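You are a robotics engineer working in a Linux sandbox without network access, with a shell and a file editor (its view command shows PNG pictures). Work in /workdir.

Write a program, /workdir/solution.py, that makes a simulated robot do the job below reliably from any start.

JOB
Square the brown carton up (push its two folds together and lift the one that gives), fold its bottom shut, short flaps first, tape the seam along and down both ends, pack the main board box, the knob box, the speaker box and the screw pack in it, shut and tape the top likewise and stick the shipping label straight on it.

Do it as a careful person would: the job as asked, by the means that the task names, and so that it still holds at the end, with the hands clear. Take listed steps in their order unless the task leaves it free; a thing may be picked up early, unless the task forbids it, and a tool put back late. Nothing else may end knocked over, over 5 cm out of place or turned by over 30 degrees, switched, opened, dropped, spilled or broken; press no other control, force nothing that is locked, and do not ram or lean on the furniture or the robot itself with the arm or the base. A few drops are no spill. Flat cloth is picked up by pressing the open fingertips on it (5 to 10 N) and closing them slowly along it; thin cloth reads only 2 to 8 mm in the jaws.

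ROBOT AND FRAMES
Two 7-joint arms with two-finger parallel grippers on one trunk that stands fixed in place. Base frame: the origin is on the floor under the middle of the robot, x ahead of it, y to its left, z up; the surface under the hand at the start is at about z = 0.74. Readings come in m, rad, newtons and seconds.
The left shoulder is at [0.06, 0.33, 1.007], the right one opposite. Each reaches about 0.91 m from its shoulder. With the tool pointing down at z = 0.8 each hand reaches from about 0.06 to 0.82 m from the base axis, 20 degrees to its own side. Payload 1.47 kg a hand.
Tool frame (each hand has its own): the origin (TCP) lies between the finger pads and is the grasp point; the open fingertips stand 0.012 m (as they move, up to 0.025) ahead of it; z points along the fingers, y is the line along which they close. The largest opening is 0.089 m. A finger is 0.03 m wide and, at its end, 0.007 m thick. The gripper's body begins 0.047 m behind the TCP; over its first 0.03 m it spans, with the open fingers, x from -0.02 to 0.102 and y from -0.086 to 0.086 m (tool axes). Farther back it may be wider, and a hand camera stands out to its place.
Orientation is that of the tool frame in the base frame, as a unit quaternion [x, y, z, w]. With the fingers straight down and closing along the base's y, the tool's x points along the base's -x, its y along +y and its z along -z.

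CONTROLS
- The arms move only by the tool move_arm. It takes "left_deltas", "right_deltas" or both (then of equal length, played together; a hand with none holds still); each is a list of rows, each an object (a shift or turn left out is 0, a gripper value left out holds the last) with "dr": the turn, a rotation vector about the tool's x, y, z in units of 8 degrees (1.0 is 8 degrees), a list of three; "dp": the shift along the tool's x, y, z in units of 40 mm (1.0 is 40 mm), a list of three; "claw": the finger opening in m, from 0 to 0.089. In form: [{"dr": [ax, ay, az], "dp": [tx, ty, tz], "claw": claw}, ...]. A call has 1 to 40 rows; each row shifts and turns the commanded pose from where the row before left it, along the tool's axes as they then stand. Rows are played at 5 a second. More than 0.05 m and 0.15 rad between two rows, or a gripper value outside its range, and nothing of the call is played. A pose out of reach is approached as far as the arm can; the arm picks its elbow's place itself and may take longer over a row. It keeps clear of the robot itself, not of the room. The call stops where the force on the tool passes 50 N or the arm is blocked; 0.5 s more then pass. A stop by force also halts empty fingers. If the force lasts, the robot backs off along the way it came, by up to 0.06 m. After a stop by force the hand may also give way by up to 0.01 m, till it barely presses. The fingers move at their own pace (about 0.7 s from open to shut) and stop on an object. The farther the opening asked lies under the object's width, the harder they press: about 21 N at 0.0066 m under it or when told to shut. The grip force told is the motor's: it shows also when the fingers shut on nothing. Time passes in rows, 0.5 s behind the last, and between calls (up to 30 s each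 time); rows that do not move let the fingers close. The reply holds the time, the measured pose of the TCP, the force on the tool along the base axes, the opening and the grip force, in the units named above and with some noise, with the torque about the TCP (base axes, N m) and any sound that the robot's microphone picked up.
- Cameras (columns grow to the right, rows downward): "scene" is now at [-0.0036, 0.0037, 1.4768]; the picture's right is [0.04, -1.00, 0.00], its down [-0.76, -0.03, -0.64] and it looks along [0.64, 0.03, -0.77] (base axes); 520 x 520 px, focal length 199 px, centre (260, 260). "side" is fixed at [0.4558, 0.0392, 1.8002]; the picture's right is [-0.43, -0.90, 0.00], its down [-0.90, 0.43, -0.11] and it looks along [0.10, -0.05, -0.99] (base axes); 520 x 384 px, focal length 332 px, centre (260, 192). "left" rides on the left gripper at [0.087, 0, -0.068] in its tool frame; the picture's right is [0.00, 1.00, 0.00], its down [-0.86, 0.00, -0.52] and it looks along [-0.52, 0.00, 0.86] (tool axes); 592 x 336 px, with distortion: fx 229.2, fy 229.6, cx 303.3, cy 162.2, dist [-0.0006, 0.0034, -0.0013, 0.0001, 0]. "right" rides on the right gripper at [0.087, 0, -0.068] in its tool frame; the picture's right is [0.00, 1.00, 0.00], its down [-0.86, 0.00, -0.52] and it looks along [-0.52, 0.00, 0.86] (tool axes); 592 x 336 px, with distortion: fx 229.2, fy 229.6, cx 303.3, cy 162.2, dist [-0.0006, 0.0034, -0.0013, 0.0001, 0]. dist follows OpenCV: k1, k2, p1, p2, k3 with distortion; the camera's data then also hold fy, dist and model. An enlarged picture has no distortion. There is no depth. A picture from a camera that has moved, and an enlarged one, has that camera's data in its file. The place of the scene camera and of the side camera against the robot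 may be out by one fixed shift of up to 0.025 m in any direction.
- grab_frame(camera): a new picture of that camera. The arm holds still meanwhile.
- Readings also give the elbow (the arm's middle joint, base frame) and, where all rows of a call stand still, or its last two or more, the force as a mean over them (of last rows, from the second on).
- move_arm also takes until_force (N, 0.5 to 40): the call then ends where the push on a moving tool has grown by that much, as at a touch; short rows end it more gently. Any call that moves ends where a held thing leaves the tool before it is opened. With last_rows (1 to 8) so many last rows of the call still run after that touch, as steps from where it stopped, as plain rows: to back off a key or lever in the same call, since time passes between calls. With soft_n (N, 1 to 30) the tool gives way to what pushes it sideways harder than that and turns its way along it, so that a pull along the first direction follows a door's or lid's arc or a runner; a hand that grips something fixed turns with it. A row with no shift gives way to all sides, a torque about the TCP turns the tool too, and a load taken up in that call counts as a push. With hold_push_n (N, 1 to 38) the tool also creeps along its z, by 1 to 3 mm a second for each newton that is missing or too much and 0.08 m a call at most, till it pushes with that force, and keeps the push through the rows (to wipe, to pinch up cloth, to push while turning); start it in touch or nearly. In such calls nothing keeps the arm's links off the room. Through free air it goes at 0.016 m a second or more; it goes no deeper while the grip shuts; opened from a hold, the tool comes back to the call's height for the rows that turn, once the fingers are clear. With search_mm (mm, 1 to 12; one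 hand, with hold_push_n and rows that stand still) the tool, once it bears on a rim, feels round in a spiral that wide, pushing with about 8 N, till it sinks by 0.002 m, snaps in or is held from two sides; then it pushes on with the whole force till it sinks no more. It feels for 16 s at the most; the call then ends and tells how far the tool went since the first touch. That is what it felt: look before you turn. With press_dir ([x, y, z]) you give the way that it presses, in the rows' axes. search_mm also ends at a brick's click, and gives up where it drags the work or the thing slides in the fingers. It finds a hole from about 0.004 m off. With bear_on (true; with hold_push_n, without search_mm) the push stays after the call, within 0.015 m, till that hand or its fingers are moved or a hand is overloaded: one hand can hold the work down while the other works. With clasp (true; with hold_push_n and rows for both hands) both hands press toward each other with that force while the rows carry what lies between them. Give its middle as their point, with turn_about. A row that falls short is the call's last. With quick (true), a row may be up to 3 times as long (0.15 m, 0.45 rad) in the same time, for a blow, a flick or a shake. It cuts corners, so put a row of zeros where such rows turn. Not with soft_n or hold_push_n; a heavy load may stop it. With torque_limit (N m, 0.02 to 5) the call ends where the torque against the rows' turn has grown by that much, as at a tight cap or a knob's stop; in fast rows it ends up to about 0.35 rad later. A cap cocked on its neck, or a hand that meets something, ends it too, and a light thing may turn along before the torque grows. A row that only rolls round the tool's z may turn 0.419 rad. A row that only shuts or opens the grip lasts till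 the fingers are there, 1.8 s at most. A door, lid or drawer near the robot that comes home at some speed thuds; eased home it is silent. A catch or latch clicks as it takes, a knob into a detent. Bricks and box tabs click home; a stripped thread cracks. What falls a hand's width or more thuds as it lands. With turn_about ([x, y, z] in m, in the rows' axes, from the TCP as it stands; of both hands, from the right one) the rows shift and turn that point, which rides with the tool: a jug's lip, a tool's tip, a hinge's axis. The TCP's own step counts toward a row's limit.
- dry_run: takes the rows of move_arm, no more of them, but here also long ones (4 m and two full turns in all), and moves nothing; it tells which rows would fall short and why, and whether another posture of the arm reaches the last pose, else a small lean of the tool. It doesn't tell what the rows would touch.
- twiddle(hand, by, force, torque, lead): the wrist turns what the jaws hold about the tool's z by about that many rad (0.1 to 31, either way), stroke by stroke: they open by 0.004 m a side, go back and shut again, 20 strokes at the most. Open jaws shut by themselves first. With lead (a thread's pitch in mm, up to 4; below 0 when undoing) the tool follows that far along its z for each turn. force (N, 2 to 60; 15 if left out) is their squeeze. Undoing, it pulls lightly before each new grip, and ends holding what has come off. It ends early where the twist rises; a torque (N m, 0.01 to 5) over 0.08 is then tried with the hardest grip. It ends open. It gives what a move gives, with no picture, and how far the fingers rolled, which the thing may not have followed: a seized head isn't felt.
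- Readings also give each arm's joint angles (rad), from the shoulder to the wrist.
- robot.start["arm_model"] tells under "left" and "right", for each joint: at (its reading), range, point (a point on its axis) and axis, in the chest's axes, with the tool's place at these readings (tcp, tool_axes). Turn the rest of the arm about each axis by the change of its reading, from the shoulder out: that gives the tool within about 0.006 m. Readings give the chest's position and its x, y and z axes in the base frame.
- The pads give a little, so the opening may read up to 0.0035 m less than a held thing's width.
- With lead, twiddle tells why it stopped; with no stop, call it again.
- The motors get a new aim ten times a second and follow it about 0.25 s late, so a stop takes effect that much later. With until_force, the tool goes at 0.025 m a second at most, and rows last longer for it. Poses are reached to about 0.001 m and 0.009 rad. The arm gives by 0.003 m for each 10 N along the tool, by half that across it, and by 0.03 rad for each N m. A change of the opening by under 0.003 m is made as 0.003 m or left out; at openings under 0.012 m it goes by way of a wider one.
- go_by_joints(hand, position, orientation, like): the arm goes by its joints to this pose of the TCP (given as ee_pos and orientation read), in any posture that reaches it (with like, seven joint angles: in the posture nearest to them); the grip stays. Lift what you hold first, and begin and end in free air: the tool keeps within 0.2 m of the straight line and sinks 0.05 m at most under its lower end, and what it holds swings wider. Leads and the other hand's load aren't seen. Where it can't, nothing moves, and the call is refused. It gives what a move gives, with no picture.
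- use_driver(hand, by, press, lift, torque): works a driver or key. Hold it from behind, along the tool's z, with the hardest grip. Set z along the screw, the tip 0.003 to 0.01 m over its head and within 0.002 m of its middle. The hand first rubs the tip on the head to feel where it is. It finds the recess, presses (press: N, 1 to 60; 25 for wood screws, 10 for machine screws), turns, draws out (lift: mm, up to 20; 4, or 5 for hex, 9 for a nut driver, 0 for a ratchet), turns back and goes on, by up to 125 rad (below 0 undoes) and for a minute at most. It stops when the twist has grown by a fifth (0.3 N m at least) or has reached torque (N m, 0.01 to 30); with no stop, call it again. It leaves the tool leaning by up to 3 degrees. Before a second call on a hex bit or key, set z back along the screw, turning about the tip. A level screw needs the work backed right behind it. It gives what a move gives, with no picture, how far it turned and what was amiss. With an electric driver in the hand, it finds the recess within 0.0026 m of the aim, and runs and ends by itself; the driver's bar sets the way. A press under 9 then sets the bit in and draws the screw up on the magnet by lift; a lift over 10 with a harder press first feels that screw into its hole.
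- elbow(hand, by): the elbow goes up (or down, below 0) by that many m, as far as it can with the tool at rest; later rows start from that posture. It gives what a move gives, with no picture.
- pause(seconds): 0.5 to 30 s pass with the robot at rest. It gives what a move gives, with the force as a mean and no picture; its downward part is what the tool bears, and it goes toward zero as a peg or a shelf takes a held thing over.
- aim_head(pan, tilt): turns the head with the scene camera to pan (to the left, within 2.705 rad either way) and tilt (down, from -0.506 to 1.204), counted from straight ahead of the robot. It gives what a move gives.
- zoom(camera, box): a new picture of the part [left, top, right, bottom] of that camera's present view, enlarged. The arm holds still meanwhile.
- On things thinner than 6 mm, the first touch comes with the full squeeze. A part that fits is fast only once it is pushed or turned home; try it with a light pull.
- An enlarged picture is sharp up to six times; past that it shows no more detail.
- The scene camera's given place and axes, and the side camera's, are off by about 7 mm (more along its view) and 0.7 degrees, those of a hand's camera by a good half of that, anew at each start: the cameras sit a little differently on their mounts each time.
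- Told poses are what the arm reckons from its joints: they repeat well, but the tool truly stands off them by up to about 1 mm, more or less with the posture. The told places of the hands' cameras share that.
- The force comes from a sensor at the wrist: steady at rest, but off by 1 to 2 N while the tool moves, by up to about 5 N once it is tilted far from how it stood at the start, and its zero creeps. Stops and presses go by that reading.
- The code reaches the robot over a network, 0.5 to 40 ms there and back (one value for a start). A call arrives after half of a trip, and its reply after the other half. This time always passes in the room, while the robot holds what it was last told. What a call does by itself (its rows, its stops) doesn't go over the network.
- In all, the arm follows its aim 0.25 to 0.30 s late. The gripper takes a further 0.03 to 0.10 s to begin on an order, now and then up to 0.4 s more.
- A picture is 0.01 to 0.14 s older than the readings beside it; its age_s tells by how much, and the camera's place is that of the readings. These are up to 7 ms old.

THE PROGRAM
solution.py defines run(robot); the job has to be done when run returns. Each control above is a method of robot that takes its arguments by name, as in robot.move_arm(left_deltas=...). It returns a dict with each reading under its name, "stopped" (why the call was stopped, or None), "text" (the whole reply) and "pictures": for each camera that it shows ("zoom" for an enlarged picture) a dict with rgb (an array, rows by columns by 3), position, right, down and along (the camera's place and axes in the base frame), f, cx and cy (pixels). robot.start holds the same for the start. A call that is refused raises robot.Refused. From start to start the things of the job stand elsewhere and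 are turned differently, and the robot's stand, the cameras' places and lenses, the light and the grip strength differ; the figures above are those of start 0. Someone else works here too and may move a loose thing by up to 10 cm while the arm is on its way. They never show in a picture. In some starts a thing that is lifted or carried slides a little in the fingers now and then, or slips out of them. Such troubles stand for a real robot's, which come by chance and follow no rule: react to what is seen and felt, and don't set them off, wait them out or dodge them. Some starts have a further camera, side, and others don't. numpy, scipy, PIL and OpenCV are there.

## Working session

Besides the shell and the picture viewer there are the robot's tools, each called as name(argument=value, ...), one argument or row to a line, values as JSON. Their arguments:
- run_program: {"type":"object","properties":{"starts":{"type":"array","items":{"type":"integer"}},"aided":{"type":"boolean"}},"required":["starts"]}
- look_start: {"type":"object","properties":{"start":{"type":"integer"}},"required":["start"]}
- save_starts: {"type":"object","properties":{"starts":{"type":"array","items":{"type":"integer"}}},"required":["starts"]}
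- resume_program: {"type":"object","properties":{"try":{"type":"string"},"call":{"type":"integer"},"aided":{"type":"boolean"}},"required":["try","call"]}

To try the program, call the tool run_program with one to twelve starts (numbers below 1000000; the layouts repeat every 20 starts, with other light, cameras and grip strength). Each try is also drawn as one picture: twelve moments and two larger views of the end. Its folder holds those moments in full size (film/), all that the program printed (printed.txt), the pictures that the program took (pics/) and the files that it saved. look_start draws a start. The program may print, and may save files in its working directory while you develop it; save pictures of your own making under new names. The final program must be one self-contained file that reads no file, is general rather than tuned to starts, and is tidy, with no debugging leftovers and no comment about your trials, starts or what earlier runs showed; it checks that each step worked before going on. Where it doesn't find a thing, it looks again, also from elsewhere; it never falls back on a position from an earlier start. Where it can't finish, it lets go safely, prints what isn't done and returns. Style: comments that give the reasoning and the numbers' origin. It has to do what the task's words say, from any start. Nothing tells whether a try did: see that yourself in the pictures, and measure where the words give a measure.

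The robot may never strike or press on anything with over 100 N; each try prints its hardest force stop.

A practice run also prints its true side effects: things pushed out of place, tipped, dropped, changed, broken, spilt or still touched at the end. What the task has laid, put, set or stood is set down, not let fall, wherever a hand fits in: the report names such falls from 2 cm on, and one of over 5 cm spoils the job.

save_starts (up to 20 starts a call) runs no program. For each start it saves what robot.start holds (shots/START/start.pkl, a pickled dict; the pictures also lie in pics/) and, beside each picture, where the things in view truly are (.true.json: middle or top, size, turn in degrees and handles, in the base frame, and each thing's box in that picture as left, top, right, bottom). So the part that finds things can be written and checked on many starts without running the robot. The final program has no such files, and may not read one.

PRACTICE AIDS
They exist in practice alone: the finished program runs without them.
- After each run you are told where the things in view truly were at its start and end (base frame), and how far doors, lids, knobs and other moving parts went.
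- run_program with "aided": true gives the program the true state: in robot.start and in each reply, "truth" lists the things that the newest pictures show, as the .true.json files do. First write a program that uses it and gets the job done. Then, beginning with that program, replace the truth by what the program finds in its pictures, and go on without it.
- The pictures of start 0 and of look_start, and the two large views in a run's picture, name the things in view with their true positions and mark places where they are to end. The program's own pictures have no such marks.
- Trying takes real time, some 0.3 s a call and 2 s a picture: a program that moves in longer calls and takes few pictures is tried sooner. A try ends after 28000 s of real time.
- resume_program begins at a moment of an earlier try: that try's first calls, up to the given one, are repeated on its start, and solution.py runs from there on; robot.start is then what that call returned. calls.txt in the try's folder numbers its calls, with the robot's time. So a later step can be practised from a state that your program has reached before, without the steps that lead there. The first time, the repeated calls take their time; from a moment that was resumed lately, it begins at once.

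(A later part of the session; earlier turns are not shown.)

```bash
cd /workdir/src; sed -n 1,520p p5.py
```

```text
# ---------------------------------------------------------------- hand poses at the carton

class Rim(NamedTuple):
    """A frame on the carton: m runs along the long walls, and h across them, to the right of m."""
    c: np.ndarray
    m: np.ndarray
    h: np.ndarray

    def at(self, m=0.0, h=0.0, z=0.0):
        return self.c + self.m * m + self.h * h + Z * z


def rim_of(spot, height):
    return Rim(vec(spot.x, spot.y, TABLE + height), heading(spot.yaw), heading(spot.yaw - 90))


def squeezing(rim, hand, angle, furthest=0):
    """Closed fingers on the flat carton's fold, when the end wall at the raised fold has come up by angle.

    The carton jams at its dead centre unless the fingers bear on the walls that do not turn: the left hand, which is the
    stop, on the lower one, and the right hand, leaning inward, on the upper one. Up to 32 degrees they squeeze with
    about 13 N. Then the right hand slips under its end wall and goes round that wall's hinge, and the left hand leans out
    of the way of the other end wall. Both draw the carton to the right, over the place that it has left."""
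    def by_angle(*values):
        return np.interp(angle, (32, 50, 88, 120), values)

    (c, s), slide = cs(angle), 0.073 * (1 - cs(max(angle, furthest))[0])
    if hand == 'left':
        m, z = by_angle(0.107, 0.116, 0.116, 0.116), by_angle(0.0028, 0.006, 0.0105, 0.014)
        lean = by_angle(12, 22, 38, 52)
    else:
        radius, lean = by_angle(0.171, 0.16, 0.16, 0.16), by_angle(-5, 35, 50, 50)
        m, z = -0.115 - radius * c, by_angle(-0.003, 0.002, 0.002, 0.002) + radius * s
    return placing((0, SIDE[hand] * 0.007, TIP), rim.at(m - slide, z=z), leaning(SIDE[hand] * rim.m, lean, rim.h))


def beside_fold(rim, hand):
    """Where a hand comes down before it squeezes, some 5 mm clear of the fold."""
    return squeezing(rim, hand, 2).shifted(rim.m * (0.016 if hand == 'left' else -0.019))


def folding(hinge, out, angle, lean, radius=0.068):
    """Closed fingers on the outside of a flap that is folded in by angle."""
    c, s = cs(angle)
    along, normal, R = Z * c - out * s, out * c + Z * s, leaning(out, lean, out)
    nearest = (box(0.015, 0.007, (0,)) @ R.T @ normal).min()
    return placing((0, 0, TIP), hinge + along * radius + normal * (0.002 - nearest), R)


def side_pinch(rim, angle):
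    """The long flap at +h, folded in by angle and held by its side edge, which leaves the space over the carton free."""
    c, s = cs(angle)
    along = Z * c - rim.h * s
    return Pose(rim.at(0.113, 0.091, -0.0015) + along * 0.068, frame(-rim.m * cs(65)[1] - along * cs(65)[0], -along))


def top_pinch(rim):
    """The upright long flap at -h, held from above."""
    return Pose(rim.at(h=-0.091, z=0.08), frame(-Z, -rim.m))


DROOP = 0.2    # a gun that has slid to its handle's end hangs so far down, so from there it is lowered by feel


def gun_grasp(shape):
    """The grasp for the gun as it lies, and its width there.
    Plate up, it is held behind the plate; on edge, by its roll."""
    if shape is GUN or shape is FLIPPED:
        return GUN_GRASP if shape is GUN else Pose(vec(-0.058, 0, 0.035), frame(-Z, X)), HANDLE
    nose, roll, _ = shape.rest.R[2]    # the hand comes from above, as far as the handle and the nose allow
    up = unit(vec(0.6 * min(nose, 0), np.sign(roll), 0))
    return shape.rest.then(Pose(ROLL + 0.032 * up, frame(-up, X))), 0.055


def handle_pinches(shape):
    """Ways to hold the handle that will do for dragging, the straightest first."""
    for roll, tilt in sorted(block((0, 20, -20, 35, -35), (0, 25, -25, 45), (0,))[:, :2].tolist(), key=np.linalg.norm):
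        for R in (rot(X, roll) @ leaning(-X, tilt, camera * X) for camera in (1, -1)):
            for x in (-0.065, -0.095, -0.125):
                pose = placing((0, 0, 0.01), shape.rest.carries((x, 0, 0.029)), R)
                yield pose.raised(max(0.003 - pose.carries(hand_outline(0.042))[:, 2].min(), 0))


def taping(rim, m, z, lean):
    """The gun with its roller's axis at m and z, and its handle leant from upright toward +m."""
    c, s = cs(lean)
    return placing(ROLLER, rim.at(m, z=z), np.column_stack([-Z * c - rim.m * s, Z * s - rim.m * c, -rim.h]))


def label_pinch(point, ahead, pitch, swivel):
    """Fingertips at point, one over and one under a label that runs on along ahead. The hand may swivel in its plane."""
    c, s = cs(pitch)
    return placing((0, 0, TIP), point, frame(ahead * c - Z * s, np.cross(ahead, Z)) @ rot(Y, swivel))


def peeling(spot, swivel):
    """Pinches 16 mm of the label's overhang, less if swivelled, and draws it off the feeder forward and up.
    The label is stiff. Fingers that came steeper or lower would bend it over the feeder's lip, and be pried open."""
    depth = 0.016 - 0.008 * abs(cs(swivel)[1])
    stages = (-0.02, 0.007, 15), (depth, 0.005, 15), (-0.06, 0.028, 15), (-0.08, 0.05, 20), (-0.06, 0.15, 25)
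    way = [label_pinch(spot.pose.carries((x - 0.057, 0, z + 0.075)), heading(spot.yaw), pitch, swivel)
           for x, z, pitch in stages]
    return [way[0].backed(0.03).raised(0.08), *way]


BESIDE = 0.036         # the leaflet shows the label on top, to one side of the seam
PAPER_THIN = 0.0003    # what jaws that hold the label read; empty ones read 0


def laying(rim, swivel):
    """The label droops, so it is lowered on an arc about the place for its far edge. Then the fingers draw out."""
    edge, free = rim.at(-0.057, BESIDE, 0.0035), 0.097    # the label's length beyond the pinch
    arc = [label_pinch(edge + rot(rim.h, angle) @ rim.m * free, -rim.m, pitch, swivel)
           for angle, pitch in ((36, 20), (28, 20), (20, 26), (13, 33), (8, 40))]
    return [arc[0].raised(0.04), *arc,
            arc[-1].shifted(rim.m * 0.036 + Z * 0.01), arc[-1].shifted(rim.m * 0.05 + rim.h * 0.15 + Z * 0.1)]


def rubbing(rim, m, h=BESIDE, z=0.028):
    return placing((0, 0, TIP), rim.at(m, h, z), leaning(unit(-rim.h - rim.m), 25, -rim.h))


def grasps(shape, tilts):
    """Ways to hold an item across its width, as the tool's poses in its frame. The fingers end 4 mm over the table."""
    alongs = (0, -0.012, 0.012) if shape.size[0] > 0.06 else (0,)
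    for tilt in tilts:
        for turn in np.arange(0, 360, max(shape.period, 30)):
            for along in alongs:
                point = heading(turn) * along + Z * (0.015 + 0.012 * abs(cs(tilt)[1]))
                yield placing((0, 0, 0.012), point, leaning(heading(turn), tilt, heading(turn)))


HANDY = Spot(0.5, 0.2, 0)    # here the left hand takes things most easily
SPARE = 0.012    # the jaws open so much wider than a thing; the hands' cameras place it to 3 mm

# The hand fits only into the middle of the carton, its camera along the seam. So each item goes in there, at this
# m and h, and the long ones are then pushed aside to the last h. That puts all four side by side on the floor.
SLOTS = {'main board box': (-0.051, -0.008, -0.058), 'knob box': (0.051, -0.008, -0.063),
         'speaker box': (-0.036, 0.011, None), 'screw pack': (0.036, 0.011, None)}
INSIDE, OVER = vec(LONG, WIDE) - 0.004, 0.197    # lifted by OVER from the floor, an item passes over the flaps


# ---------------------------------------------------------------- the job

class Job:
    """Every step looks first and checks last, and can be begun again after let_go."""

    def __init__(self, robot):
        self.bot = Bot(robot)
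        self.scene = Scene(self.bot)
        self.height = UPENDED    # of the rim that is uppermost
        self.across = self.along = None       # the carton's two work spots
        self.gun_home = self.gun_rest = None  # where the gun was found, and where it waits meanwhile
        self.rolled, self.packed, self.labelled = set(), set(), False
        self.bumps = Counter()    # how often the fingers have met something beside a thing
        self.swivel = 0    # of the hand that holds the label

    def steps(self):
        closing = [('fold the short flaps of the %s in', self.fold_short_flaps),
                   ('fold one long flap of the %s in', self.fold_far_flap),
                   ('turn the seam of the %s toward the robot', lambda: self.swing(self.along)),
                   ('fold the other long flap of the %s in', self.fold_last_flap),
                   ('tape the %s', self.tape)]
        return [('find the things', self.look_round),
                ('make room', self.make_room),
                ('square the carton up', self.square_up),
                ('stand it on its head', self.tip_up),
                *[(what % 'bottom', step) for what, step in closing],
                ('put the tape gun down', lambda: self.put_gun(self.gun_rest)),
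                ('turn the carton over', self.turn_over),
                *[('pack the ' + name, lambda name=name: self.pack(name)) for name in SLOTS],
                *[(what % 'top', step) for what, step in closing],
                ('put the tape gun back', lambda: self.put_gun(self.gun_home)),
                ('peel the label off', self.peel_label),
                ('lay the label on', self.lay_label),
                ('rub the label down', self.rub_label)]

    def look_round(self):
        """The work spots lie where both arms work well, far enough from the table's edge to carry the carton, and
        far enough from the label feeder for the left hand to come down between them. For taping, the seam is turned
        so that the right shoulder comes between the gun's handle and the right wrist."""
        self.scene.survey()
        self.gun_home = self.gun_rest = self.scene.spots['gun']
        edge = next(x for x in np.arange(0.1, 0.6, 0.005) if self.scene.margin((x, -0.15)) > 0)
        feeder = self.scene.spots['label'].pose.carries(LABEL.corners)
        x = max(0.5, edge + 0.11)
        self.across = Spot(max(0.47, edge + 0.075), -0.135, 90)
        y = max(min([-0.165, *feeder[feeder[:, 0] < x + 0.12, 1] - 0.275]), -0.2)
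        self.along = Spot(x, y, np.interp(y, (-0.2, -0.165), (181, 184)))

    # ------------------------------------------------------------ taking and setting down

    def room(self, name, at, width):
        """How near the hand comes to other things when it goes down on this one. Each bump there counts 5 mm less."""
        nearest = gap(hand_outline(width + SPARE), [at.backed(0.13), at], self.bot.obstacles(name))
        return nearest - 0.005 * self.bumps[name]

    def roomy_grasps(self, name, tilts):
        """The grasps of an item that leave the fingers 3 mm or more, the tight ones last; each with the hand's pose."""
        shape, pose = self.scene.shapes[name], self.scene.spots[name].pose
        rooms = [(self.room(name, pose.then(grasp), shape.size[1]), grasp) for grasp in grasps(shape, tilts)]
        rooms.sort(key=lambda pair: -min(pair[0], 0.007))
        return [(grasp, pose.then(grasp)) for room, grasp in rooms if room > 0.003]

    def slides(self, name, distances, turns, margin):
        """The spots on the table that a thing can be slid to without meeting another."""
        corners, spot, others = self.scene.shapes[name].corners, self.scene.spots[name], self.bot.obstacles(name)
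        least = min(gap(corners, [spot.pose], others) - 0.002, 0.01)
        ends = [Spot(*(spot.pose.p + heading(way) * far)[:2], spot.yaw + turn)
                for far, turn, way in product(distances, turns, range(0, 360, 30))]
        return [end for end in ends
                if self.scene.margin(end) > margin and gap(corners, [spot.pose, end.pose], others) > least]

    def take(self, hand, name, grasp, width, way=()):
        """Grips a thing on the table and lifts it, after a last look with the hand's camera."""
        bot, scene = self.bot, self.scene
        shape, spot = scene.shapes[name], scene.spots[name]
        bot.reach(hand, spot.pose.then(grasp).backed(0.13), spot.pose.then(grasp), *way)
        bot.grip(hand, 0.089)
        bot.move(**{hand: spot.pose.then(grasp).backed(0.05)}, step=0.025)
        expect(scene.look(name, shape, spot, 0.02, hand, 10), 'the %s is not where it was' % name)
        if shape.period < 30:
            scene.note(name, shape, scene.spots[name]._replace(yaw=spot.yaw))
        expect(scene.spots[name].matches(spot, 0.012, 10), 'the %s has been moved' % name)
        self.lift(hand, name, grasp, width, width + SPARE)

    def lift(self, hand, name, grasp, width, opening):
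        bot, scene = self.bot, self.scene
        at = scene.spots[name].pose.then(grasp)
        bot.sync(hand)
        bot.move(**{hand: at.backed(0.045)}, claw=opening, rest=3)
        bot.touch(hand, at, 6)
        if np.linalg.norm(bot.pose(hand).p - at.p) > 0.004:
            self.bumps[name] += 1
            raise Stuck('the fingers met something at the ' + name)
        expect(abs(bot.grip(hand, 0) - width) < 0.005, 'the fingers missed the ' + name)
        bot.held[hand] = Hold(name, grasp, width, scene.shapes[name].corners)
        del bot.solids[name]
        ups = [at] + [at.shifted(0.02 * heading(a)) for a in range(0, 360, 45)]    # it may lie under the label's overhang
        up = max(ups, key=lambda up: min(gap(bot.outline(hand), [up.raised(0.04)], bot.solids['label']), 0.008))
        bot.move(**{hand: [at.raised(0.01), up.raised(0.035), up.raised(0.1)]}, step=0.015)

    def set_down(self, hand, spot, floor=0.0, over=0.1, slowly=0.025, stack=0.03):
        """Lowers what the hand holds till it stands, no higher than stack over the floor, lets go and backs off."""
        bot, scene = self.bot, self.scene
        name, grasp, width, *_ = bot.held[hand]
        at = spot.pose.raised(floor).then(grasp)
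        bot.reach(hand, at.raised(over), at)
        bot.move(**{hand: at.raised(slowly)}, step=0.02, rest=1)
        bot.touch(hand, at.raised(-0.012), 8)    # enough to right a thing that has turned in the jaws
        high = bot.pose(hand).p[2] - at.p[2]
        if name == 'gun' and high > 0.03:    # a hanging nose jams on the table unless the hand draws back
            at = at.shifted(-heading(spot.yaw) * high / 2)
            if not bot.touch(hand, at.raised(high / 2), 12):
                bot.touch(hand, at.raised(-0.012), 8)
        if bot.pose(hand).p[2] - at.p[2] > stack:
            bot.move(**{hand: at.raised(over)}, step=0.02)
            raise Stuck('the %s came down on something' % name)
        del bot.held[hand]
        scene.note(name, scene.shapes[name], spot)
        bot.grip(hand, width + 0.01)
        bot.sync(hand)
        bot.leave(**{hand: Z * 0.032 if floor else -0.1 * at.R[:, 2]})

    def gun_lies(self, spot):
        self.scene.locate('gun')
        return self.scene.shapes['gun'] is GUN and self.scene.spots['gun'].matches(spot, 0.025, 15)

    def put_gun(self, spot):
        if 'gun' in self.scene.fallen:    # it may have knocked the carton along
            self.scene.locate('carton', turn=45)
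        if 'right' in self.bot.held or not self.gun_lies(spot):
            self.move_gun(spot)

    def move_gun(self, goal):
        """Lays the gun down at goal, plate down, however it lies now."""
        bot, scene = self.bot, self.scene
        for _ in range(4):
            if 'right' in bot.held:
                break
            shape, spot = scene.shapes['gun'], scene.spots['gun']
            grasp, width = gun_grasp(shape)
            if self.gun_lack(spot) > 0.012:
                self.drag_gun()
            elif width > HANDLE:
                self.lay_gun_flat(goal)
            else:
                self.take('right', 'gun', grasp, width, [goal.pose.then(grasp).raised(0.1)])
        expect('right' in bot.held, 'the gun cannot be taken')
        self.set_down('right', goal, over=DROOP, slowly=DROOP)
        if scene.shapes['gun'] is FLIPPED:
            self.turn_gun_over()
            self.set_down('right', goal, over=DROOP, slowly=DROOP)
        bot.park('right')
        expect(self.gun_lies(goal), 'the gun does not lie where it should')

    def gun_lack(self, spot):
        """How much room and reach the right hand would lack to take the gun from this spot with ease."""
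        grasp, width = gun_grasp(self.scene.shapes['gun'])
        at = spot.pose.then(grasp)
        too_far = self.bot.arms['right'].pull(at.backed(0.4).p, 0.685)    # 0.4 m behind the fingers is the wrist
        return max(0.012 - self.room('gun', at, width), 0) + np.linalg.norm(too_far)

    def refind_gun(self, spot):
        self.scene.note('gun', self.scene.shapes['gun'], spot)
        self.scene.fallen.add('gun')
        self.bot.park('right')
        self.scene.locate('gun')

    def lay_gun_flat(self, near):
        """Lifts a gun that stands on edge, and lets it go well past its balance, so that it sinks onto its plate."""
        bot, scene = self.bot, self.scene
        rest, (grasp, width) = scene.shapes['gun'].rest, gun_grasp(scene.shapes['gun'])
        R = rot(X, math.copysign(42, rest.R[2, 1]))
        tilted = Pose(-Z * (GUN.corners @ R.T)[:, 2].min(), R)
        start, laid, others = scene.spots['gun'], tilted.then(rest.inverse()).then(grasp), bot.obstacles('gun')
        outline = np.vstack([hand_outline(width + 0.01), laid.inverse().then(tilted).carries(GUN.corners)])
        for spot in (Spot(near.x - dx, near.y - dy, start.yaw + turn) for turn in (0, 45, -45, 90, -90, 135, -135)
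                     for dx in (0, 0.06) for dy in (0, 0.06)):
            at, to = start.pose.then(grasp), spot.pose.then(laid)
            way = [at.backed(0.13), at, at.raised(0.1), to.raised(0.1), to, to.backed(0.1)]
            if (min(map(scene.margin, spot.pose.carries(GUN.corners))) > -0.03
                    and gap(GUN.corners, [spot.pose], others) > 0.03
                    and gap(outline, way[2:5], others) > min(gap(outline, way[2:3], others) - 0.003, 0.02)
                    and bot.is_easy('right', way)):
                break
        else:
            raise Stuck('there is no room to lay the gun down')
        bot.reach('right', *way)
        self.lift('right', 'gun', grasp, width, 0.089)
        bot.held['right'], scene.shapes['gun'] = Hold('gun', laid, width, tilted.carries(GUN.corners)), GUN
        scene.fallen.add('gun')
        self.set_down('right', spot)
        self.refind_gun(spot)

    def drag_gun(self):
        """Pinches the handle from wherever the hand fits, and slides the gun to a better place."""
        bot, scene = self.bot, self.scene
        shape, spot, others = scene.shapes['gun'], scene.spots['gun'], bot.obstacles('gun')
        hand, ends = hand_outline(0.042), self.slides('gun', (0.04, 0.08, 0.12, 0.18), (0, 30, -30), 0.08)
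        body = bot.solids['gun'][1:]    # all but the handle
        pinches = [pinch for pinch in handle_pinches(shape) if gap(hand, [spot.pose.then(pinch)], body) > 0]
        for end in sorted(ends, key=self.gun_lack)[:10]:
            for at, to in ((spot.pose.then(pinch), end.pose.then(pinch)) for pinch in pinches):
                way = [at.backed(0.1), at, to, to.backed(0.1)]
                if gap(hand, way, others) > 0.005 and bot.is_easy('right', way):
                    print('drag', np.round(spot, 3), np.round(end, 3), self.gun_lack(end), spot.pose.inverse().then(at))  #DEV
                    bot.reach('right', *way)
                    bot.move(right=at.backed(0.05), claw=0.042, rest=3)
                    bot.touch('right', at, 6)
                    bot.grip('right', 0)
                    bot.move(right=to, step=0.01, turn=0.06)
                    bot.grip('right', 0.042)
                    bot.sync('right')
                    bot.move(right=way[-1], step=0.02)
                    return self.refind_gun(end)
        raise Stuck('the gun cannot be got at')

    def turn_gun_over(self):
        """The right hand holds the gun up, nose down. The left one takes the handle's end and rolls it half a turn,
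        and the right one takes it back. This is done to the left of the carton, where the left arm reaches so high."""
        bot, scene = self.bot, self.scene
        grasp, left = gun_grasp(FLIPPED)[0], heading(75)
        hanging = [placing((-0.04, 0, 0.029), vec(self.across.x, 0.17, 1.11), frame(rot(Z, -turn) @ left, -Z))
                   for turn in (0, 90, 180)]
        ends = [gun.then(Pose(vec(-0.135, 0, 0.029), frame(X, Z))) for gun in hanging]
        before, after = hanging[0].then(FLIP.inverse()).then(grasp), hanging[-1].then(GUN_GRASP)
        beside = after.shifted(Z * 0.17 - Y * 0.5)
        way = [Pose(vec(0.45, -0.52, 1.05), frame(-Z, heading(-30))),
               beside.shifted(-0.1 * Y).then(Pose(0 * X, rot(Y, -45))), beside, after.raised(0.17)]
        self.take('right', 'gun', grasp, HANDLE, way + [before])
        bot.move(right=way + [before])
        bot.reach('left', ends[0].shifted(left * 0.08), *ends)
        bot.grip('left', 0.06)
        bot.move(left=ends[0], step=0.01, rest=2)
        expect(abs(bot.grip('left', 0) - HANDLE) < 0.005, 'the left hand missed the gun')
        hold = bot.held.pop('right')
        bot.held['left'] = hold._replace(grasp=FLIP.then(hanging[0].inverse()).then(ends[0]))
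        bot.grip('right', 0.06)
        bot.move(right=after.backed(0.09), step=0.02)
        bot.move(left=ends[1:])
        bot.move(right=after, step=0.01, rest=2)
        expect(abs(bot.grip('right', 0) - HANDLE) < 0.005, 'the right hand missed the gun')
        del bot.held['left']
        bot.held['right'], scene.shapes['gun'] = Hold('gun', GUN_GRASP, HANDLE, GUN.corners), GUN
        bot.grip('left', 0.06)
        bot.leave(left=left * 0.1)
        bot.park('left')
        bot.move(right=way[::-1])

    def let_go(self, keep=()):
        """Puts back what the hands hold, and takes them out of the way."""
        bot, scene = self.bot, self.scene
        bot.sync(*HANDS)
        for hand in HANDS * 2:
            try:
                if hand not in bot.held and rows_between(bot.pose(hand), PARK[hand], 0.01, 0.05) > 1:
                    bot.grip(hand, min(bot.opening(hand) + 0.008, 0.089))
                    bot.give_way(hand, -0.03 * bot.pose(hand).R[:, 2])
                bot.give_way(hand, Z * np.clip(TABLE + 0.3 - bot.pose(hand).p[2], 0, 0.22))
                if hand in bot.held and bot.held[hand].name not in keep:
                    name = bot.held[hand].name
                    over = DROOP if name == 'gun' else 0.1
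                    scene.fallen.add(name)
                    self.set_down(hand, scene.spots[name], over=over, slowly=over, stack=0.09)
                bot.park(hand)
            except Exception as trouble:
                print('The %s hand could not get clear: %s' % (hand, trouble))
                bot.sync(hand)
        while bot.lost:
            name, pose = bot.lost.popitem()
            if name in FALLEN:
                scene.note(name, scene.shapes[name], spot_of(pose))
                scene.fallen.add(name)

    # ------------------------------------------------------------ making room

    def squeeze_room(self, hand, u, solids):
        """How near a hand comes to the solids when it squares the carton, working u off the fold's middle."""
        rim = rim_of(self.scene.spots['carton'], 0)
        rim = rim._replace(c=rim.at(h=u))
        first = beside_fold(rim, hand)
        way = [first.raised(0.1), first] + [squeezing(rim, hand, angle) for angle in range(10, 121, 10)]
        return gap(hand_outline(0), way, solids)

    def squeeze_place(self):
        solids = self.bot.obstacles('carton')
        return max((0, -0.015, 0.015, -0.03, 0.03),
                   key=lambda u: min([0.012] + [self.squeeze_room(hand, u, solids) for hand in HANDS]))

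    def hinders(self, shape, spot):
        """Whether a thing at this spot would be in the way of squaring the carton or of the work on it."""
        zone = Solid(Spot(self.along.x + 0.04, self.along.y, 0), (0.46, 0.36, 0.1))
        if zone.distance(spot.pose.carries(shape.corners)).min() < 0:
            return True
        flat = self.scene.shapes['carton'] is FLAT
        return flat and min(self.squeeze_room(hand, self.squeeze_place(), shape.solids(spot)) for hand in HANDS) < 0.006

    def make_room(self):
        scene = self.scene
        scene.locate('carton', turn=45)
        for name in ITEMS:
            scene.locate(name)
            if self.hinders(scene.shapes[name], scene.spots[name]):
                self.move_aside(name)
        scene.locate('gun')
        if self.hinders(scene.shapes['gun'], scene.spots['gun']):
            aside = [self.gun_home._replace(y=self.gun_home.y - dy) for dy in np.arange(0.03, 0.16, 0.01)]
            self.gun_rest = next((s for s in aside if not self.hinders(GUN, s._replace(y=s.y + 0.01))), aside[-1])
            self.move_gun(self.gun_rest)

    def move_aside(self, name):
        """Moves an item to a free spot. If it is hemmed in or far away, it is first drawn out."""
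        for _ in range(3):
            if self.shift(name):
                return
            self.draw_out(name)
        raise Stuck('the %s cannot be taken' % name)

    def shift(self, name):
        """Sets an item on a free spot that the left hand reaches with ease, if there is a way to take it."""
        bot, shape, spot = self.bot, self.scene.shapes[name], self.scene.spots[name]
        width, others = shape.size[1], bot.obstacles(name)
        places = sorted(block(np.arange(0.3, 0.7, 0.02), np.arange(0.08, 0.42, 0.02), (0,)), key=HANDY.gap)
        free = [s for p in places for s in (Spot(*p[:2], yaw) for yaw in (0, 90, 180, 270))
                if self.scene.margin(s) > shape.size[0] / 2 + 0.015 and gap(shape.corners, [s.pose], others) > 0.03]
        free = [s for s in free[:60] if not self.hinders(shape, s)]
        for grasp, at in self.roomy_grasps(name, (0, 15, -15, 28, -28, 40, -40)):
            for hand in (hand for hand in HANDS if bot.is_easy(hand, [at.backed(0.13), at])):
                for target, to in ((target, target.pose.then(grasp)) for target in free[:12]):
                    way = [at.raised(0.1), to.raised(0.1), to, to.backed(0.1)]
                    if self.room(name, to, width) > 0.01 and bot.is_easy(hand, [at.backed(0.13), at] + way, 3):
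                        self.take(hand, name, grasp, width, way)
                        self.set_down(hand, target)
                        bot.park(hand)
                        return True
        return False

    def draw_out(self, name):
        """Presses closed fingers on an item's top, and slides it to where it has more room and is nearer."""
        bot, scene = self.bot, self.scene
        shape, spot, others = scene.shapes[name], scene.spots[name], bot.obstacles(name)
        top = spot.pose.carries(Z * shape.size[2])
        for end in sorted(self.slides(name, (0.04, 0.07, 0.1), (0,), 0.04),
                          key=lambda end: HANDY.gap(end) - 10 * min(gap(shape.corners, [end.pose], others), 0.05))[:8]:
            by = end.pose.p - spot.pose.p
            for lean, camera, hand in product((0, 20, 40), range(0, 360, 90), HANDS):
                at = placing((0, 0, TIP), top, rot(np.cross(Z, by), lean) @ frame(-Z, heading(camera)))
                way = [at.backed(0.1), at, at.shifted(by), at.shifted(by).raised(0.1)]
                if gap(hand_outline(0), way, others) > 0.005 and bot.is_easy(hand, way):
                    bot.reach(hand, *way)
                    bot.move(**{hand: at.backed(0.02)}, step=0.02, claw=0, rest=3)
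                    if bot.touch(hand, at.raised(-0.012), 3):
                        bot.press(hand, 5, by)
                    bot.leave(**{hand: Z * 0.1})
                    bot.park(hand)
                    return scene.locate(name)
        raise Stuck('the %s cannot be got at' % name)

    # ------------------------------------------------------------ moving the carton

    def approach(self, **paths):
        """Brings the hands to the starts of their paths, and makes sure that the carton has not been moved meanwhile."""
        spot = self.scene.spots['carton']
        for hand, path in paths.items():
            self.bot.reach(hand, *path)
        if not self.scene.stands('carton'):
            self.bot.park(*paths)
            self.scene.locate('carton', turn=45)
            expect(self.scene.spots['carton'].matches(spot, 0.004, 2), 'the carton has been moved')
            for hand, path in paths.items():
                self.bot.reach(hand, *path)

    def see_carton(self, shut=False, hands=HANDS):
        self.scene.locate('carton', standing(self.height, shut), hands=hands, turn=45)
        return rim_of(self.scene.spots['carton'], self.height)

    def square_up(self):
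        if self.scene.shapes['carton'] is FLAT:
```

```bash
cd /workdir/src; sed -n 520,1013p p5.py; cat p6.py
```

```text
        if self.scene.shapes['carton'] is FLAT:
            self.make_room()
            self.push_folds()
        expect(abs(self.lean_of_tube()) < 8, 'the carton does not stay square')

    def lean_of_tube(self, around=None):
        tube = self.scene.locate('carton', TUBE, around, 0.05, (), 20)
        return math.degrees(math.asin(tube.R[:, 2] @ tube.R[:, 0]))

    def push_folds(self):
        """Pushes the folds together and lifts the one that gives.

        Card springs back by half at first and less the longer it is held, so the walls are held at 135 degrees
        till they stay square."""
        bot, spot, sunk = self.bot, self.scene.spots['carton'], {}
        middle = rim_of(spot, 0)
        rim = middle._replace(c=middle.at(h=self.squeeze_place()))

        def way(*angles):
            return {h: [squeezing(rim, h, angle).raised(sunk.get(h, 0)) for angle in angles] for h in HANDS}

        beside = {hand: beside_fold(rim, hand) for hand in HANDS}
        self.approach(**{h: [beside[h].raised(0.1), beside[h]] + path for h, path in way(32, 50, 88, 120).items()})
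        bot.move(**{h: beside[h].raised(0.04) for h in HANDS}, claw=0, rest=3)
        for hand in HANDS:    # the folds are only 7 mm thick, so the table's height is felt
            bot.touch(hand, beside[hand].raised(-0.01), 4)
            sunk[hand] = bot.pose(hand).p[2] - beside[hand].p[2] + (0.0004 if hand == 'left' else 0.002)
            print('sunk', hand, sunk[hand])  #DEV
            expect(sunk[hand] < 0.0035, 'a finger did not get down beside the fold')
        bot.move(**{h: beside[h].raised(sunk[h]) for h in HANDS}, rest=3)
        zero = self.squeeze(rim.m)
        bot.move(**way(2), step=0.002, rest=3)
        bite = self.squeeze(rim.m) - zero
        bot.move(**way(5, 8, 12, 16, 20, 26, 32), step=0.003, rest=3)
        print('bite', bite, self.squeeze(rim.m) - zero)  #DEV
        if not 6 < self.squeeze(rim.m) - zero < bite + 4:    # a carton that tilts in one piece presses back harder
            bot.move(**way(26, 20, 12, 2), step=0.005)
            bot.move(**beside, step=0.005)
            raise Stuck('the fold does not give')
        bot.move(**way(38, 44, *range(50, 121, 10)), step=0.006, turn=0.06)
        arc, hold = [squeezing(rim, 'right', angle, 120) for angle in range(120, 49, -10)], 10
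        for _ in range(4):
            bot.call('pause', seconds=hold)
            bot.move(right=arc, step=0.008)
            bot.call('pause', seconds=2)
            lean = self.lean_of_tube(Spot(*middle.at(-0.13)[:2], spot.yaw))
            print('lean', lean)  #DEV
            if lean > -2:
                break
            hold = min(-0.8 * lean, 15)
            bot.move(right=arc[::-1], step=0.008)
        bot.leave(left=rim.m * 0.02 + Z * 0.04, right=Z * 0.04)
        bot.leave(left=rim.m * 0.02 + Z * 0.18, right=Z * 0.08)

    def squeeze(self, across):
        """The force between the hands; across points from the right one to the left."""
        return (self.bot.force('left') - self.bot.force('right')) @ across / 2

    def carry(self, hold, across, goal, height):
        """Clasps the carton between the half-open fingers of both hands, and stands it at goal with its rim at height.

        hold(hand, share, lift, out) is a hand's pose at a share of the way, out from the wall along across."""
        bot, shares = self.bot, np.linspace(0, 1, 19)

        def both(*how):
            return {hand: hold(hand, *how) for hand in HANDS}

        self.approach(**{h: [hold(h, 0, 0.12, 0.045), hold(h, 0, 0, 0.02)] + [hold(h, t, 0.04, 0) for t in shares[::2]]
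                         + [hold(h, 1, 0, 0), hold(h, 1, 0.1, 0.04)] for h in HANDS})
        bot.move(**both(0, 0.11, 0.04), claw=0.06, rest=2)
        bot.move(**both(0, 0, 0.015), step=0.02, rest=3)
        zero = self.squeeze(across)
        for out in np.arange(0.003, -0.0111, -0.002):
            bot.move(**both(0, 0, out), step=0.003, rest=3)
            if self.squeeze(across) - zero > 7.5:
                break
        print('squeeze', out, self.squeeze(across) - zero)  #DEV
        expect(self.squeeze(across) - zero > 5, 'the hands do not meet the carton')
        bot.move(**both(0, 0.04, out), step=0.008)
        way = {h: [hold(h, t, 0.04, out) for t in shares] for h in HANDS}
        try:
            bot.move(**{h: way[h] + [hold(h, 1, 0.01, out)] for h in HANDS}, step=0.012, turn=0.09)
        except Stuck:    # back the way it came, rather than let it fall
            last = np.argmin([rows_between(pose, bot.pose('left'), 0.001, 0.01) for pose in way['left']])
            bot.move(**{h: way[h][last::-1] + [hold(h, 0, 0, out)] for h in HANDS}, step=0.012, turn=0.09)
            raise
        self.height = height
        self.scene.note('carton', standing(height), goal)
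        bot.move(**both(1, -0.001, out), step=0.003, rest=2)
        bot.move(**both(1, 0, 0.03), step=0.005)
        bot.sync(*HANDS)
        bot.move(**both(1, 0.1, 0.04))

    def tip_up(self):
        """Tips the lying carton onto its top flaps, which brings the bottom flaps up."""
        def hold(hand, share, lift, out):
            m, (c, s) = heading(start.yaw + (self.across.yaw - start.yaw) * share), cs(90 * share)
            centre = middle + (self.across.pose.p - middle) * share
            centre[2] = TABLE + lift + WIDE * c + (END - 0.001) * s
            R = rot(m, 90 * share - 30) @ leaning(SIDE[hand] * m, 45, SIDE[hand] * m)
            return placing((-0.015, 0, fingertip(0.06)), centre + SIDE[hand] * m * (LONG + out), R)

        if self.scene.shapes['carton'] is TUBE:
            middle, start = self.scene.locate('carton', turn=45).carries((0, 0, WIDE)), self.scene.spots['carton']
            self.carry(hold, heading(start.yaw), self.across, UPENDED)
        self.see_carton()

    def turn_over(self):
        """Rolls the carton half a turn between the hands. They lean from 30 degrees up to 30 down on the way,
        so that they come from above at both ends, and bear on whichever edge of the fingertips leads."""
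        def hold(hand, share, lift, out):
            (c, s), outward, lean = cs(180 * share), SIDE[hand] * rim.h, 30 - 60 * share
            height = lift + LONG * s + (0.112 * c if c > 0 else -0.0795 * c)
            roll, edge = rot(rim.h, -180 * share), math.copysign(0.015, lean)
            point = vec(spot.x, spot.y, TABLE + height) + roll @ (outward * (WIDE + out) + Z * edge)
            return placing((-edge, 0, fingertip(0.06)), point, roll @ frame(-outward * cs(lean)[0] - Z * cs(lean)[1], -Z))

        if self.height == UPENDED:
            rim, spot = self.see_carton(shut=True), self.scene.spots['carton']
            self.carry(hold, rim.h, spot, UPRIGHT)
        rim = self.see_carton()
        expect(self.taped(rim, (LONG,), (-0.085, -0.075)), "the tape's end is not at the carton's foot")

    def bring_back(self):
        """Carries the folded carton back to its work spot if it has been moved."""
        def hold(hand, share, lift, out):
            walls = rim_of(spot.toward(self.along, share), self.height - WALL / 2 + lift)
            outward = SIDE[hand] * walls.h
            return placing((0.015, 0, fingertip(0.06)), walls.c + outward * (WIDE + out), leaning(outward, 60, Z))

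        rim, spot = self.see_carton(), self.scene.spots['carton']
        if not spot.matches(self.along, 0.016, 4):
            self.carry(hold, rim.h, self.along, self.height)
            self.bot.park(*HANDS)
            rim = self.see_carton()
        return rim

    def swing(self, goal):
        """Takes the carton by the top of a long flap and turns it to the goal."""
        bot = self.bot
        self.see_carton()
        spot = self.scene.spots['carton']
        if spot.matches(goal, 0.012, 4):
            return
        way = [top_pinch(rim_of(spot.toward(goal, t), self.height)) for t in np.linspace(0, 1, 8)]
        bot.park('left')
        self.approach(right=[way[0].raised(0.07)] + way + [way[-1].raised(0.07)])
        bot.grip('right', 0.06)
        bot.move(right=way[0], step=0.015)
        bot.grip('right', 0)
        bot.move(right=[pose.raised(0.002) for pose in way] + way[-1:], step=0.01, turn=0.06, rest=2)
        bot.grip('right', 0.04)
        bot.sync('right')
        bot.leave(right=Z * 0.07)
        self.scene.note('carton', standing(self.height), goal)
        self.see_carton()
        expect(self.scene.spots['carton'].matches(goal, 0.012, 4), 'the carton did not follow the hand')

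    # ------------------------------------------------------------ closing

    def fold_short_flaps(self):
        """Folds both at once, so that their pushes cancel. Held well past level, they stay low."""
        bot = self.bot
        self.swing(self.across)
        rim = rim_of(self.scene.spots['carton'], self.height)

        def way(*angles):
            return {h: [folding(rim.at(SIDE[h] * 0.115), SIDE[h] * rim.m, a, 40 - min(a, 90) / 4) for a in angles]
                    for h in HANDS}

        self.approach(**{h: [path[0].raised(0.07)] + path for h, path in way(-20, 30, 80, 118).items()})
        bot.move(**{h: [path[0].raised(0.06), path[0]] for h, path in way(-20).items()}, step=0.015, claw=0, rest=3)
        zero = {h: bot.force(h) for h in HANDS}
        bot.move(**way(*range(-10, 111, 10), 118), step=0.01, rest=3)
        pushes = [np.linalg.norm(bot.force(h) - zero[h]) for h in HANDS]
        print('pushes', pushes)  #DEV
        bot.call('pause', seconds=10)
        bot.move(**way(100, 80, 60, 40), step=0.01)
        bot.leave(left=Z * 0.08, right=Z * 0.08)
        expect(min(pushes) > 2, 'a short flap was not felt')    # a crease's 0.25 N m comes to nearly 4 N at the fingers

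    def fold_far_flap(self):
        """The short flaps stand up a little and would catch the long one, so the right hand holds both down."""
        bot = self.bot
        self.swing(self.across)
        rim = rim_of(self.scene.spots['carton'], self.height)
        pin = placing((-0.015, 0, 0.014), rim.at(h=-0.005, z=-0.003), leaning(-rim.h, 15, rim.h))
        pinch, ready = side_pinch(rim, 0), side_pinch(rim, 0).shifted(rim.m * 0.05)
        bot.park('right')
        self.approach(left=[ready.raised(0.1), ready] + [side_pinch(rim, a) for a in (0, 40, 75)],
                      right=[pin.raised(0.13), pin])
        bot.grip('right', 0.085)
        bot.move(left=[ready, pinch], step=0.015, claw=0.04)
        bot.grip('left', 0)
        bot.move(right=pin.raised(0.045), step=0.02, rest=3)
        zero = bot.force('right')
        bot.move(right=pin, step=0.008, rest=3)
        print('pin', bot.force('right') - zero)  #DEV
        expect(1.2 < (bot.force('right') - zero)[2] < 25, 'the short flaps are not where they should be')
        bot.move(left=[side_pinch(rim, a) for a in range(5, 46, 5)], step=0.006)
        bot.leave(right=Z * 0.13 - rim.h * 0.03)
        most = next((a for a in (75, 70) if gap(hand_outline(0), [side_pinch(rim, a)], bot.solids['label']) > 0.005), 66)
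        arc = [side_pinch(rim, a) for a in np.linspace(45, most, 7)]    # the hand's body sinks toward the label feeder
        bot.move(left=arc[1:], step=0.006)
        bot.call('pause', seconds=6)
        bot.move(left=arc[-2::-1], step=0.006)
        bot.grip('left', 0.03)
        bot.leave(left=rim.m * 0.06)
        bot.leave(left=Z * 0.08)

    def fold_last_flap(self):
        """The left hand pins its flap, and with it the carton, while the right hand folds the other."""
        bot = self.bot
        self.swing(self.along)
        rim = rim_of(self.scene.spots['carton'], self.height)

        def way(hand, *angles):
            out = SIDE[hand] * rim.h
            return [folding(rim.c + 0.091 * out, out, angle, 25, 0.069 - 0.003 * SIDE[hand]) for angle in angles]

        first = {'left': way('left', 25)[0], 'right': way('right', -15)[0]}
        self.approach(**{h: [first[h].raised(0.07), first[h]] + way(h, 60, 94) for h in HANDS})
        bot.move(**{h: [first[h].raised(0.06), first[h]] for h in HANDS}, step=0.015, claw=0)
        bot.move(left=way('left', *range(34, 95, 10)), step=0.006)
        bot.press('left', 14)
        print('left', bot.pose('left').p[2] - way('left', 90)[0].p[2])  #DEV
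        expect(bot.pose('left').p[2] - way('left', 90)[0].p[2] < 0.008, 'a long flap does not go down')
        bot.move(right=way('right', *range(-6, 95, 10)), step=0.008, rest=3)
        print('right', bot.pose('right').p[2] - way('right', 90)[0].p[2], bot.force('right'))  #DEV
        expect(bot.pose('right').p[2] - way('right', 90)[0].p[2] < 0.008, 'a long flap does not go down')
        bot.call('pause', seconds=6)
        bot.sync('left')
        bot.move(**{h: way(h, 80, 65, 50, 35) for h in HANDS}, step=0.01)
        bot.leave(left=Z * 0.06, right=Z * 0.06)

    def tape(self):
        self.bot.park('right')
        self.put_gun(self.gun_rest)    # it may have fallen or been moved
        if self.height not in self.rolled:
            self.pin_and_roll()
        rim = self.see_carton(shut=True)
        self.rolled.remove(self.height)    # a strip that fails the check gets another one over it
        expect(self.taped(rim, np.linspace(-0.11, 0.11, 12), (0.002,)), 'the tape does not cover the seam')
        expect(self.taped(rim, (LONG,), (-0.012, -0.022, -0.032)), 'the tape does not run down the near end')

    def pin_and_roll(self):
        """The left hand holds both long flaps down at the near end, and the right one comes from the far end."""
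        bot, rim = self.bot, self.bring_back()
        seam = placing((0.015, 0, fingertip(0.07)), rim.at(0.09, z=0.005), leaning(rim.m, 12, rim.m))
        self.approach(left=[seam.raised(0.1), seam, self.side_pin(rim).raised(0.02)])
        bot.grip('left', 0.07)
        bot.move(left=seam, step=0.01)
        bot.press('left', 14)
        print('seam', bot.pose('left').p[2] - seam.p[2])  #DEV
        expect(bot.pose('left').p[2] - seam.p[2] < 0.005, 'the flaps do not lie flat')
        rim = self.see_carton(shut=True, hands=())
        self.take('right', 'gun', GUN_GRASP, HANDLE)
        try:
            self.run_gun(rim)
        except Stuck:    # the gun comes off while the carton is still held
            bot.sync('right')
            bot.give_way('right', Z * 0.1)
            raise
        bot.sync('left')
        bot.leave(left=Z * 0.1)
        bot.park('left')

    def taped(self, rim, ms, zs):
        """Whether the head sees tape on both sides of the seam's line there. It is redder than card, even in glare."""
        points = np.array([[rim.at(m, h, z) for h in (-0.05, -0.008, 0.008, 0.05)] for m in ms for z in zs])
        view = self.scene.view('scene', rim.at() + box(0.15, 0.15, 0.1))
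        red = sample(view.colours, view.project(points))[..., 0]
        print('taped', (red[:, 1:3].min(1) - np.median(red[:, ::3])).round(2))  #DEV
        return (red[:, 1:3] - np.median(red[:, ::3]) > 0.25 * (ORANGE - BROWN)[0]).all()

    @staticmethod
    def side_pin(rim):
        """Closed fingers on the left flap, clear of the gun's way."""
        R = leaning(rim.h, 35, rim.m)
        return placing((0, -0.007 * np.sign(R[2, 1]), TIP), rim.at(0.03, 0.068, 0.002), R)

    def run_gun(self, rim):
        """Rolls up the far end, along the seam and down the near end. Tape sticks where the roller bears with 3 N.

        At the far end the gun leans as little as the leaflet behind it allows, since its side plate would meet the rim.
        It stays near upright while the left hand is ahead of it. For the near end it leans 57 degrees: with less the
        side plate meets the rim again, with more the handle comes near the robot."""
        bot, corners = self.bot, self.bot.held['right'].corners

        def tool(m, z, lean):
            return taping(rim, m, z, lean).then(GUN_GRASP)

        low, far = next((w for w in ((-0.062, 9), (-0.05, 13))
                         if gap(corners, [taping(rim, -0.142, *w)], bot.solids['leaflet']) > 0.01), (-0.04, 16))
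        # The gun is stood up low over the free part of the table, and comes in from the side.
        aside = [tool(-0.1, 0.045 - self.height, 57).shifted(-0.27 * rim.h), tool(-0.125, low, far).shifted(-0.2 * rim.h),
                 tool(-0.142, low, far).shifted(-0.14 * rim.h)]
        back = [tool(0.19, 0.03, 8), tool(0, 0.03, 30).shifted(-0.2 * rim.h), aside[0]]
        bot.reach('right', *aside, tool(-0.13, low, far), tool(-0.117, 0.012, far),
                  tool(-0.04, 0.012, 0), tool(0.13, 0.012, 57), tool(0.125, -0.065, 57), tool(0.24, -0.06, 8), *back)
        bot.move(right=aside[1:], rest=5)
        zero = bot.force('right')
        expect(not self.scene.gun_has_slid(), 'the gun has slid in the fingers')
        bot.sync('right')

        def bear(face, want, lean, m, z, tries=3):
            """Rolls on to m and z, and from there in or out till the roller bears on the face with about want."""
            normal = vec(face @ rim.m, face[2])
            # Hand and grip give about 1 mm for each N across the gun, and far less along it.
            give = 0.0003 + 0.0005 * (normal @ vec(-cs(lean)[0], cs(lean)[1])) ** 2
            for _ in range(tries):
                bot.move(right=tool(m, z, lean), step=0.005, turn=0.05, rest=3)
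                force = (bot.force('right') - zero) @ face
                print('   roll', np.round((m, z, lean), 4), round(force, 1))  #DEV
                m, z = vec(m, z) + normal * np.clip(force - want, -3.5, 3.5) * give
                if 0.7 * want < force < 1.5 * want:
                    break
            expect(2 < force < 20, 'the roller does not bear on the carton as it should')
            expect(bot.opening('right') < HANDLE + 0.004, 'the gun has caught on the carton')
            return m, z

        bot.move(right=tool(-0.142, low, far), step=0.02)
        bot.heard, m = '', -0.133
        for z in np.linspace(low, -0.004, 5):
            m, _ = bear(-rim.m, 5, far, m, z, 8 if z == low else 3)
        # The upright gun is too stiff to be lifted by the corner, so it is led clear over it.
        bot.move(right=[tool(m, 0.017, far), tool(-0.114, 0.017, far)], step=0.005)
        z = 0.011
        for m, lean in ((-0.111, far), (-0.075, far / 2), (-0.04, 0), (0, 14), (0.04, 28), (0.08, 43), (0.108, 55)):
            _, z = bear(Z, 7, lean, m, z - 0.001 * (m >= 0), 7)
            if lean == 0:    # from here on the tape holds the flaps, and the left hand makes way
                pin = self.side_pin(rim)
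                bot.sync('left')
                bot.leave(left=Z * 0.025)
                bot.grip('left', 0)
                bot.move(left=pin.raised(0.015))
                bot.move(left=pin, step=0.005)
                bot.press('left', 18)
        # The leaning gun would spring back onto the top rather than round the corner, so it runs out past it.
        bot.move(right=[tool(m, z, 57) for m, z in ((0.122, z + 0.002), (0.139, z + 0.002), (0.137, -0.008))], step=0.005)
        m = 0.13
        for z in np.linspace(-0.01, -0.064, 5):
            m, _ = bear(rim.m, 5, 57, m, z, 8 if z > -0.02 else 3)
        self.rolled.add(self.height)
        # Drawn away and stood up, the gun brings its blade onto the tape.
        bot.move(right=[tool(m, -0.06, lean) for m, lean in ((0.14, 52), (0.16, 42), (0.2, 22), (0.22, 15), (0.245, 8))],
                 step=0.007, turn=0.06)
        bot.move(right=back)
        expect('snap' in bot.heard, 'the tape was not cut')

    # ------------------------------------------------------------ packing

    def way_in(self, name):
        """A grasp that suits both the table and the item's slot, the slot, and the hand's way there; or None."""
        shape, carton = self.scene.shapes[name], self.scene.spots['carton']
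        width, place = shape.size[1], rim_of(carton, 0).at(*SLOTS[name][:2])
        for grasp, at in self.roomy_grasps(name, (0, 10, -10)):
            for turn in np.arange(0, 360, max(shape.period, 30)):
                slot = Spot(*place[:2], carton.yaw + turn)
                to = slot.pose.raised(FLOOR).then(grasp)
                way = [at.raised(FLOOR + OVER), to.raised(OVER), to]
                spread = abs(carton.pose.inverse().then(to).carries(hand_outline(width + 0.01))).max(0)
                if (spread[:2] < INSIDE - 0.004).all() and self.bot.is_easy('left', [at.backed(0.13), at] + way):
                    return grasp, slot, way

    def pack(self, name):
        bot, scene = self.bot, self.scene
        bot.park(*HANDS)
        self.swing(self.across)
        if name in self.packed or name in scene.fallen and self.contains(name):
            bot.solids.pop(name, None)
            return
        bot.park(*HANDS)
        scene.locate(name)
        plan = self.way_in(name)
        if not plan:
            self.swing(self.across._replace(y=self.across.y - 0.08))
            bot.park('right')
            self.move_aside(name)
            self.swing(self.across)
            bot.park('right')
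            plan = self.way_in(name)
        expect(plan, 'the %s cannot be taken' % name)
        (grasp, slot, way), shape, spot = plan, scene.shapes[name], scene.spots[name]
        _, width, height = shape.size
        self.take('left', name, grasp, width, way)
        bot.move(left=way[0], step=0.03)
        self.approach(left=way[1:])
        self.set_down('left', slot, FLOOR, OVER, OVER - 0.01, UPRIGHT - FLOOR - height - 0.02)
        self.packed.add(name)
        del bot.solids[name]
        if SLOTS[name][2]:
            self.push_aside(width, *SLOTS[name])
        bot.leave(left=Z * (way[1].p[2] - bot.aim['left'].p[2]))
        if not self.contains(name):    # one item may hide another, so what counts then is that it is not outside
            bot.park('left')
            if scene.look(name, shape, spot, 0.3):
                self.packed.remove(name)
                raise Stuck('the %s is not in the carton' % name)

    def push_aside(self, width, m, h, aside):
        """Slides an item toward the long wall with closed fingers, as far as nothing is in the way.
        The hand leans so that its body stays in the middle, between the flaps."""
        bot, rim = self.bot, rim_of(self.scene.spots['carton'], FLOOR)
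        start, end = (placing((0, 0, TIP), rim.at(np.sign(m) * 0.046, middle + width / 2 + reach, 0.005),
                              leaning(rim.h, lean, -np.sign(m) * rim.m))
                      for middle, reach, lean in ((h, 0.018, -7), (aside, 0.008, 4)))
        bot.grip('left', 0)
        bot.move(left=start.raised(max(bot.aim['left'].p[2] - start.p[2], 0.032)), step=0.01)
        if not bot.touch('left', start, 5):
            bot.touch('left', end, 8)
            bot.move(left=bot.aim['left'].shifted(0.015 * rim.h), step=0.006)

    def contains(self, name):
        """Looks into the carton from above: do the things on its floor cover as much as with this item?"""
        scene, areas = self.scene, [np.prod(ITEMS[n].size[:2]) for n in list(SLOTS)[:list(SLOTS).index(name) + 1]]
        scene.overlook('left', scene.spots['carton'], 0.38)
        steps = [np.arange(-half, half, 0.002) for half in INSIDE]
        points = scene.spots['carton'].pose.carries(block(*steps, (FLOOR + 0.028,))).reshape(len(steps[0]), -1, 3)
        view = scene.view('left', points.reshape(-1, 3))
        colours = cv2.blur(sample(view.colours, view.project(points)), (3, 3))
        red, green, _ = (colours - np.median(colours, (0, 1))).transpose(2, 0, 1)    # card in the shade is only redder
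        covered = cv2.morphologyEx(np.uint8(np.maximum(-red, abs(green)) > 0.2), cv2.MORPH_OPEN, np.ones((5, 5)))
        print('contains', name, covered.sum() * 0.04, sum(areas) * 1e4)  #DEV
        return covered.sum() * 0.002 ** 2 > sum(areas) - 0.4 * areas[-1]

    # ------------------------------------------------------------ the label

    def peel_label(self):
        def strain(swivel):
            way = peeling(spot, swivel)
            lack = max(0.015 - gap(hand_outline(0.034), way, bot.obstacles('label')), 0)
            return max(bot.plan('left', way + laying(rim, swivel))[1].min(), 1.2) + 200 * lack

        bot, scene = self.bot, self.scene
        if 'left' in bot.held:
            return
        scene.locate('label', turn=30)
        scene.overlook('left', scene.spots['label'])
        expect(scene.look('label', LABEL, scene.spots['label'], 0.03, 'left', 10), 'the label has been moved')
        spot, rim = scene.spots['label'], rim_of(scene.spots['carton'], UPRIGHT)
        self.swivel = min((0, 15, -15), key=strain)
        print('swivel', self.swivel, [round(strain(s), 1) for s in (0, 15, -15)])  #DEV
        _, before, pinch, *pull, clear = way = peeling(spot, self.swivel)
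        bot.reach('left', *way, *laying(rim, self.swivel))
        bot.move(left=before, step=0.02, claw=0.034, rest=2)
        scene.look('label', LABEL, spot, 0.12, turn=30)
        expect(scene.spots['label'].matches(spot, 0.02, 10), 'the label has been moved')
        bot.move(left=pinch, step=0.006, rest=3)
        bot.grip('left', 0)
        bot.move(left=pull, step=0.006)
        bot.move(left=clear, step=0.02)
        expect(bot.opening('left') > PAPER_THIN / 3, 'the label stayed on the feeder')
        bot.held['left'] = Hold('label', spot.pose.inverse().then(pinch), PAPER_THIN, LABEL.parts[0], clear)

    def lay_label(self):
        """The right hand dabs the label's far end on before the left one lets go."""
        bot = self.bot
        if self.labelled:
            return
        self.peel_label()
        rim = self.see_carton(shut=True)
        _, *arc, out, away = way = laying(rim, self.swivel)
        self.approach(left=way, right=[rubbing(rim, -0.03, -0.12, 0.12), rubbing(rim, -0.025)])
        bot.grip('right', 0)
        bot.move(left=arc[:2], step=0.006)
        del bot.held['left']
        self.labelled = True
        bot.move(left=arc[2:], step=0.006, rest=2)
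        bot.move(right=rubbing(rim, -0.025))
        bot.touch('right', rubbing(rim, -0.025, z=-0.01), 8)
        bot.move(left=arc[-1].raised(0.004), claw=0.008, rest=3)
        bot.move(left=out, step=0.004)
        bot.move(left=away, step=0.03)
        bot.sync('right')
        bot.leave(right=Z * 0.06)

    def rub_label(self):
        bot, scene = self.bot, self.scene
        bot.park('left')
        rim = rim_of(scene.spots['carton'], UPRIGHT)
        bot.reach('right', rubbing(rim, 0, z=0.06), rubbing(rim, 0))
        bot.grip('right', 0)
        for m in (0, 0.025, 0.045, -0.045):
            bot.move(right=rubbing(rim, m))
            expect(bot.touch('right', rubbing(rim, m, z=-0.01), 8), 'the fingers do not meet the carton')
            bot.leave(right=Z * 0.02)
        bot.leave(right=Z * 0.08)
        bot.park('right')
        rim, yaw = self.see_carton(shut=True), scene.spots['carton'].yaw
        meant = Spot(*rim.at(h=BESIDE)[:2], yaw)
        pose, share = scene.view_of(STUCK_LABEL, meant, 0.03).fit(STUCK_LABEL, meant.pose)
        print('label', moved_by(meant.pose.inverse().then(pose)), share)  #DEV
        expect(share > 0.5 and spot_of(pose).matches(meant, 0.02, 5), 'the label does not lie straight on the carton')


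def run(robot):
    """A step that goes wrong, in whatever way, is begun again with the hands clear."""
    job = Job(robot)
    steps = job.steps()
    for done, (what, step) in enumerate(steps):
        for _ in range(5):
            try:
                step()
                break
            except Exception as trouble:
                print('Trouble trying to %s: %s' % (what, trouble))
                job.let_go(keep=('label',))
        else:
            job.let_go()
            print('Not done: ' + '; '.join(what for what, _ in steps[done:]))
            return
    print('The carton is packed, taped and labelled.')
```

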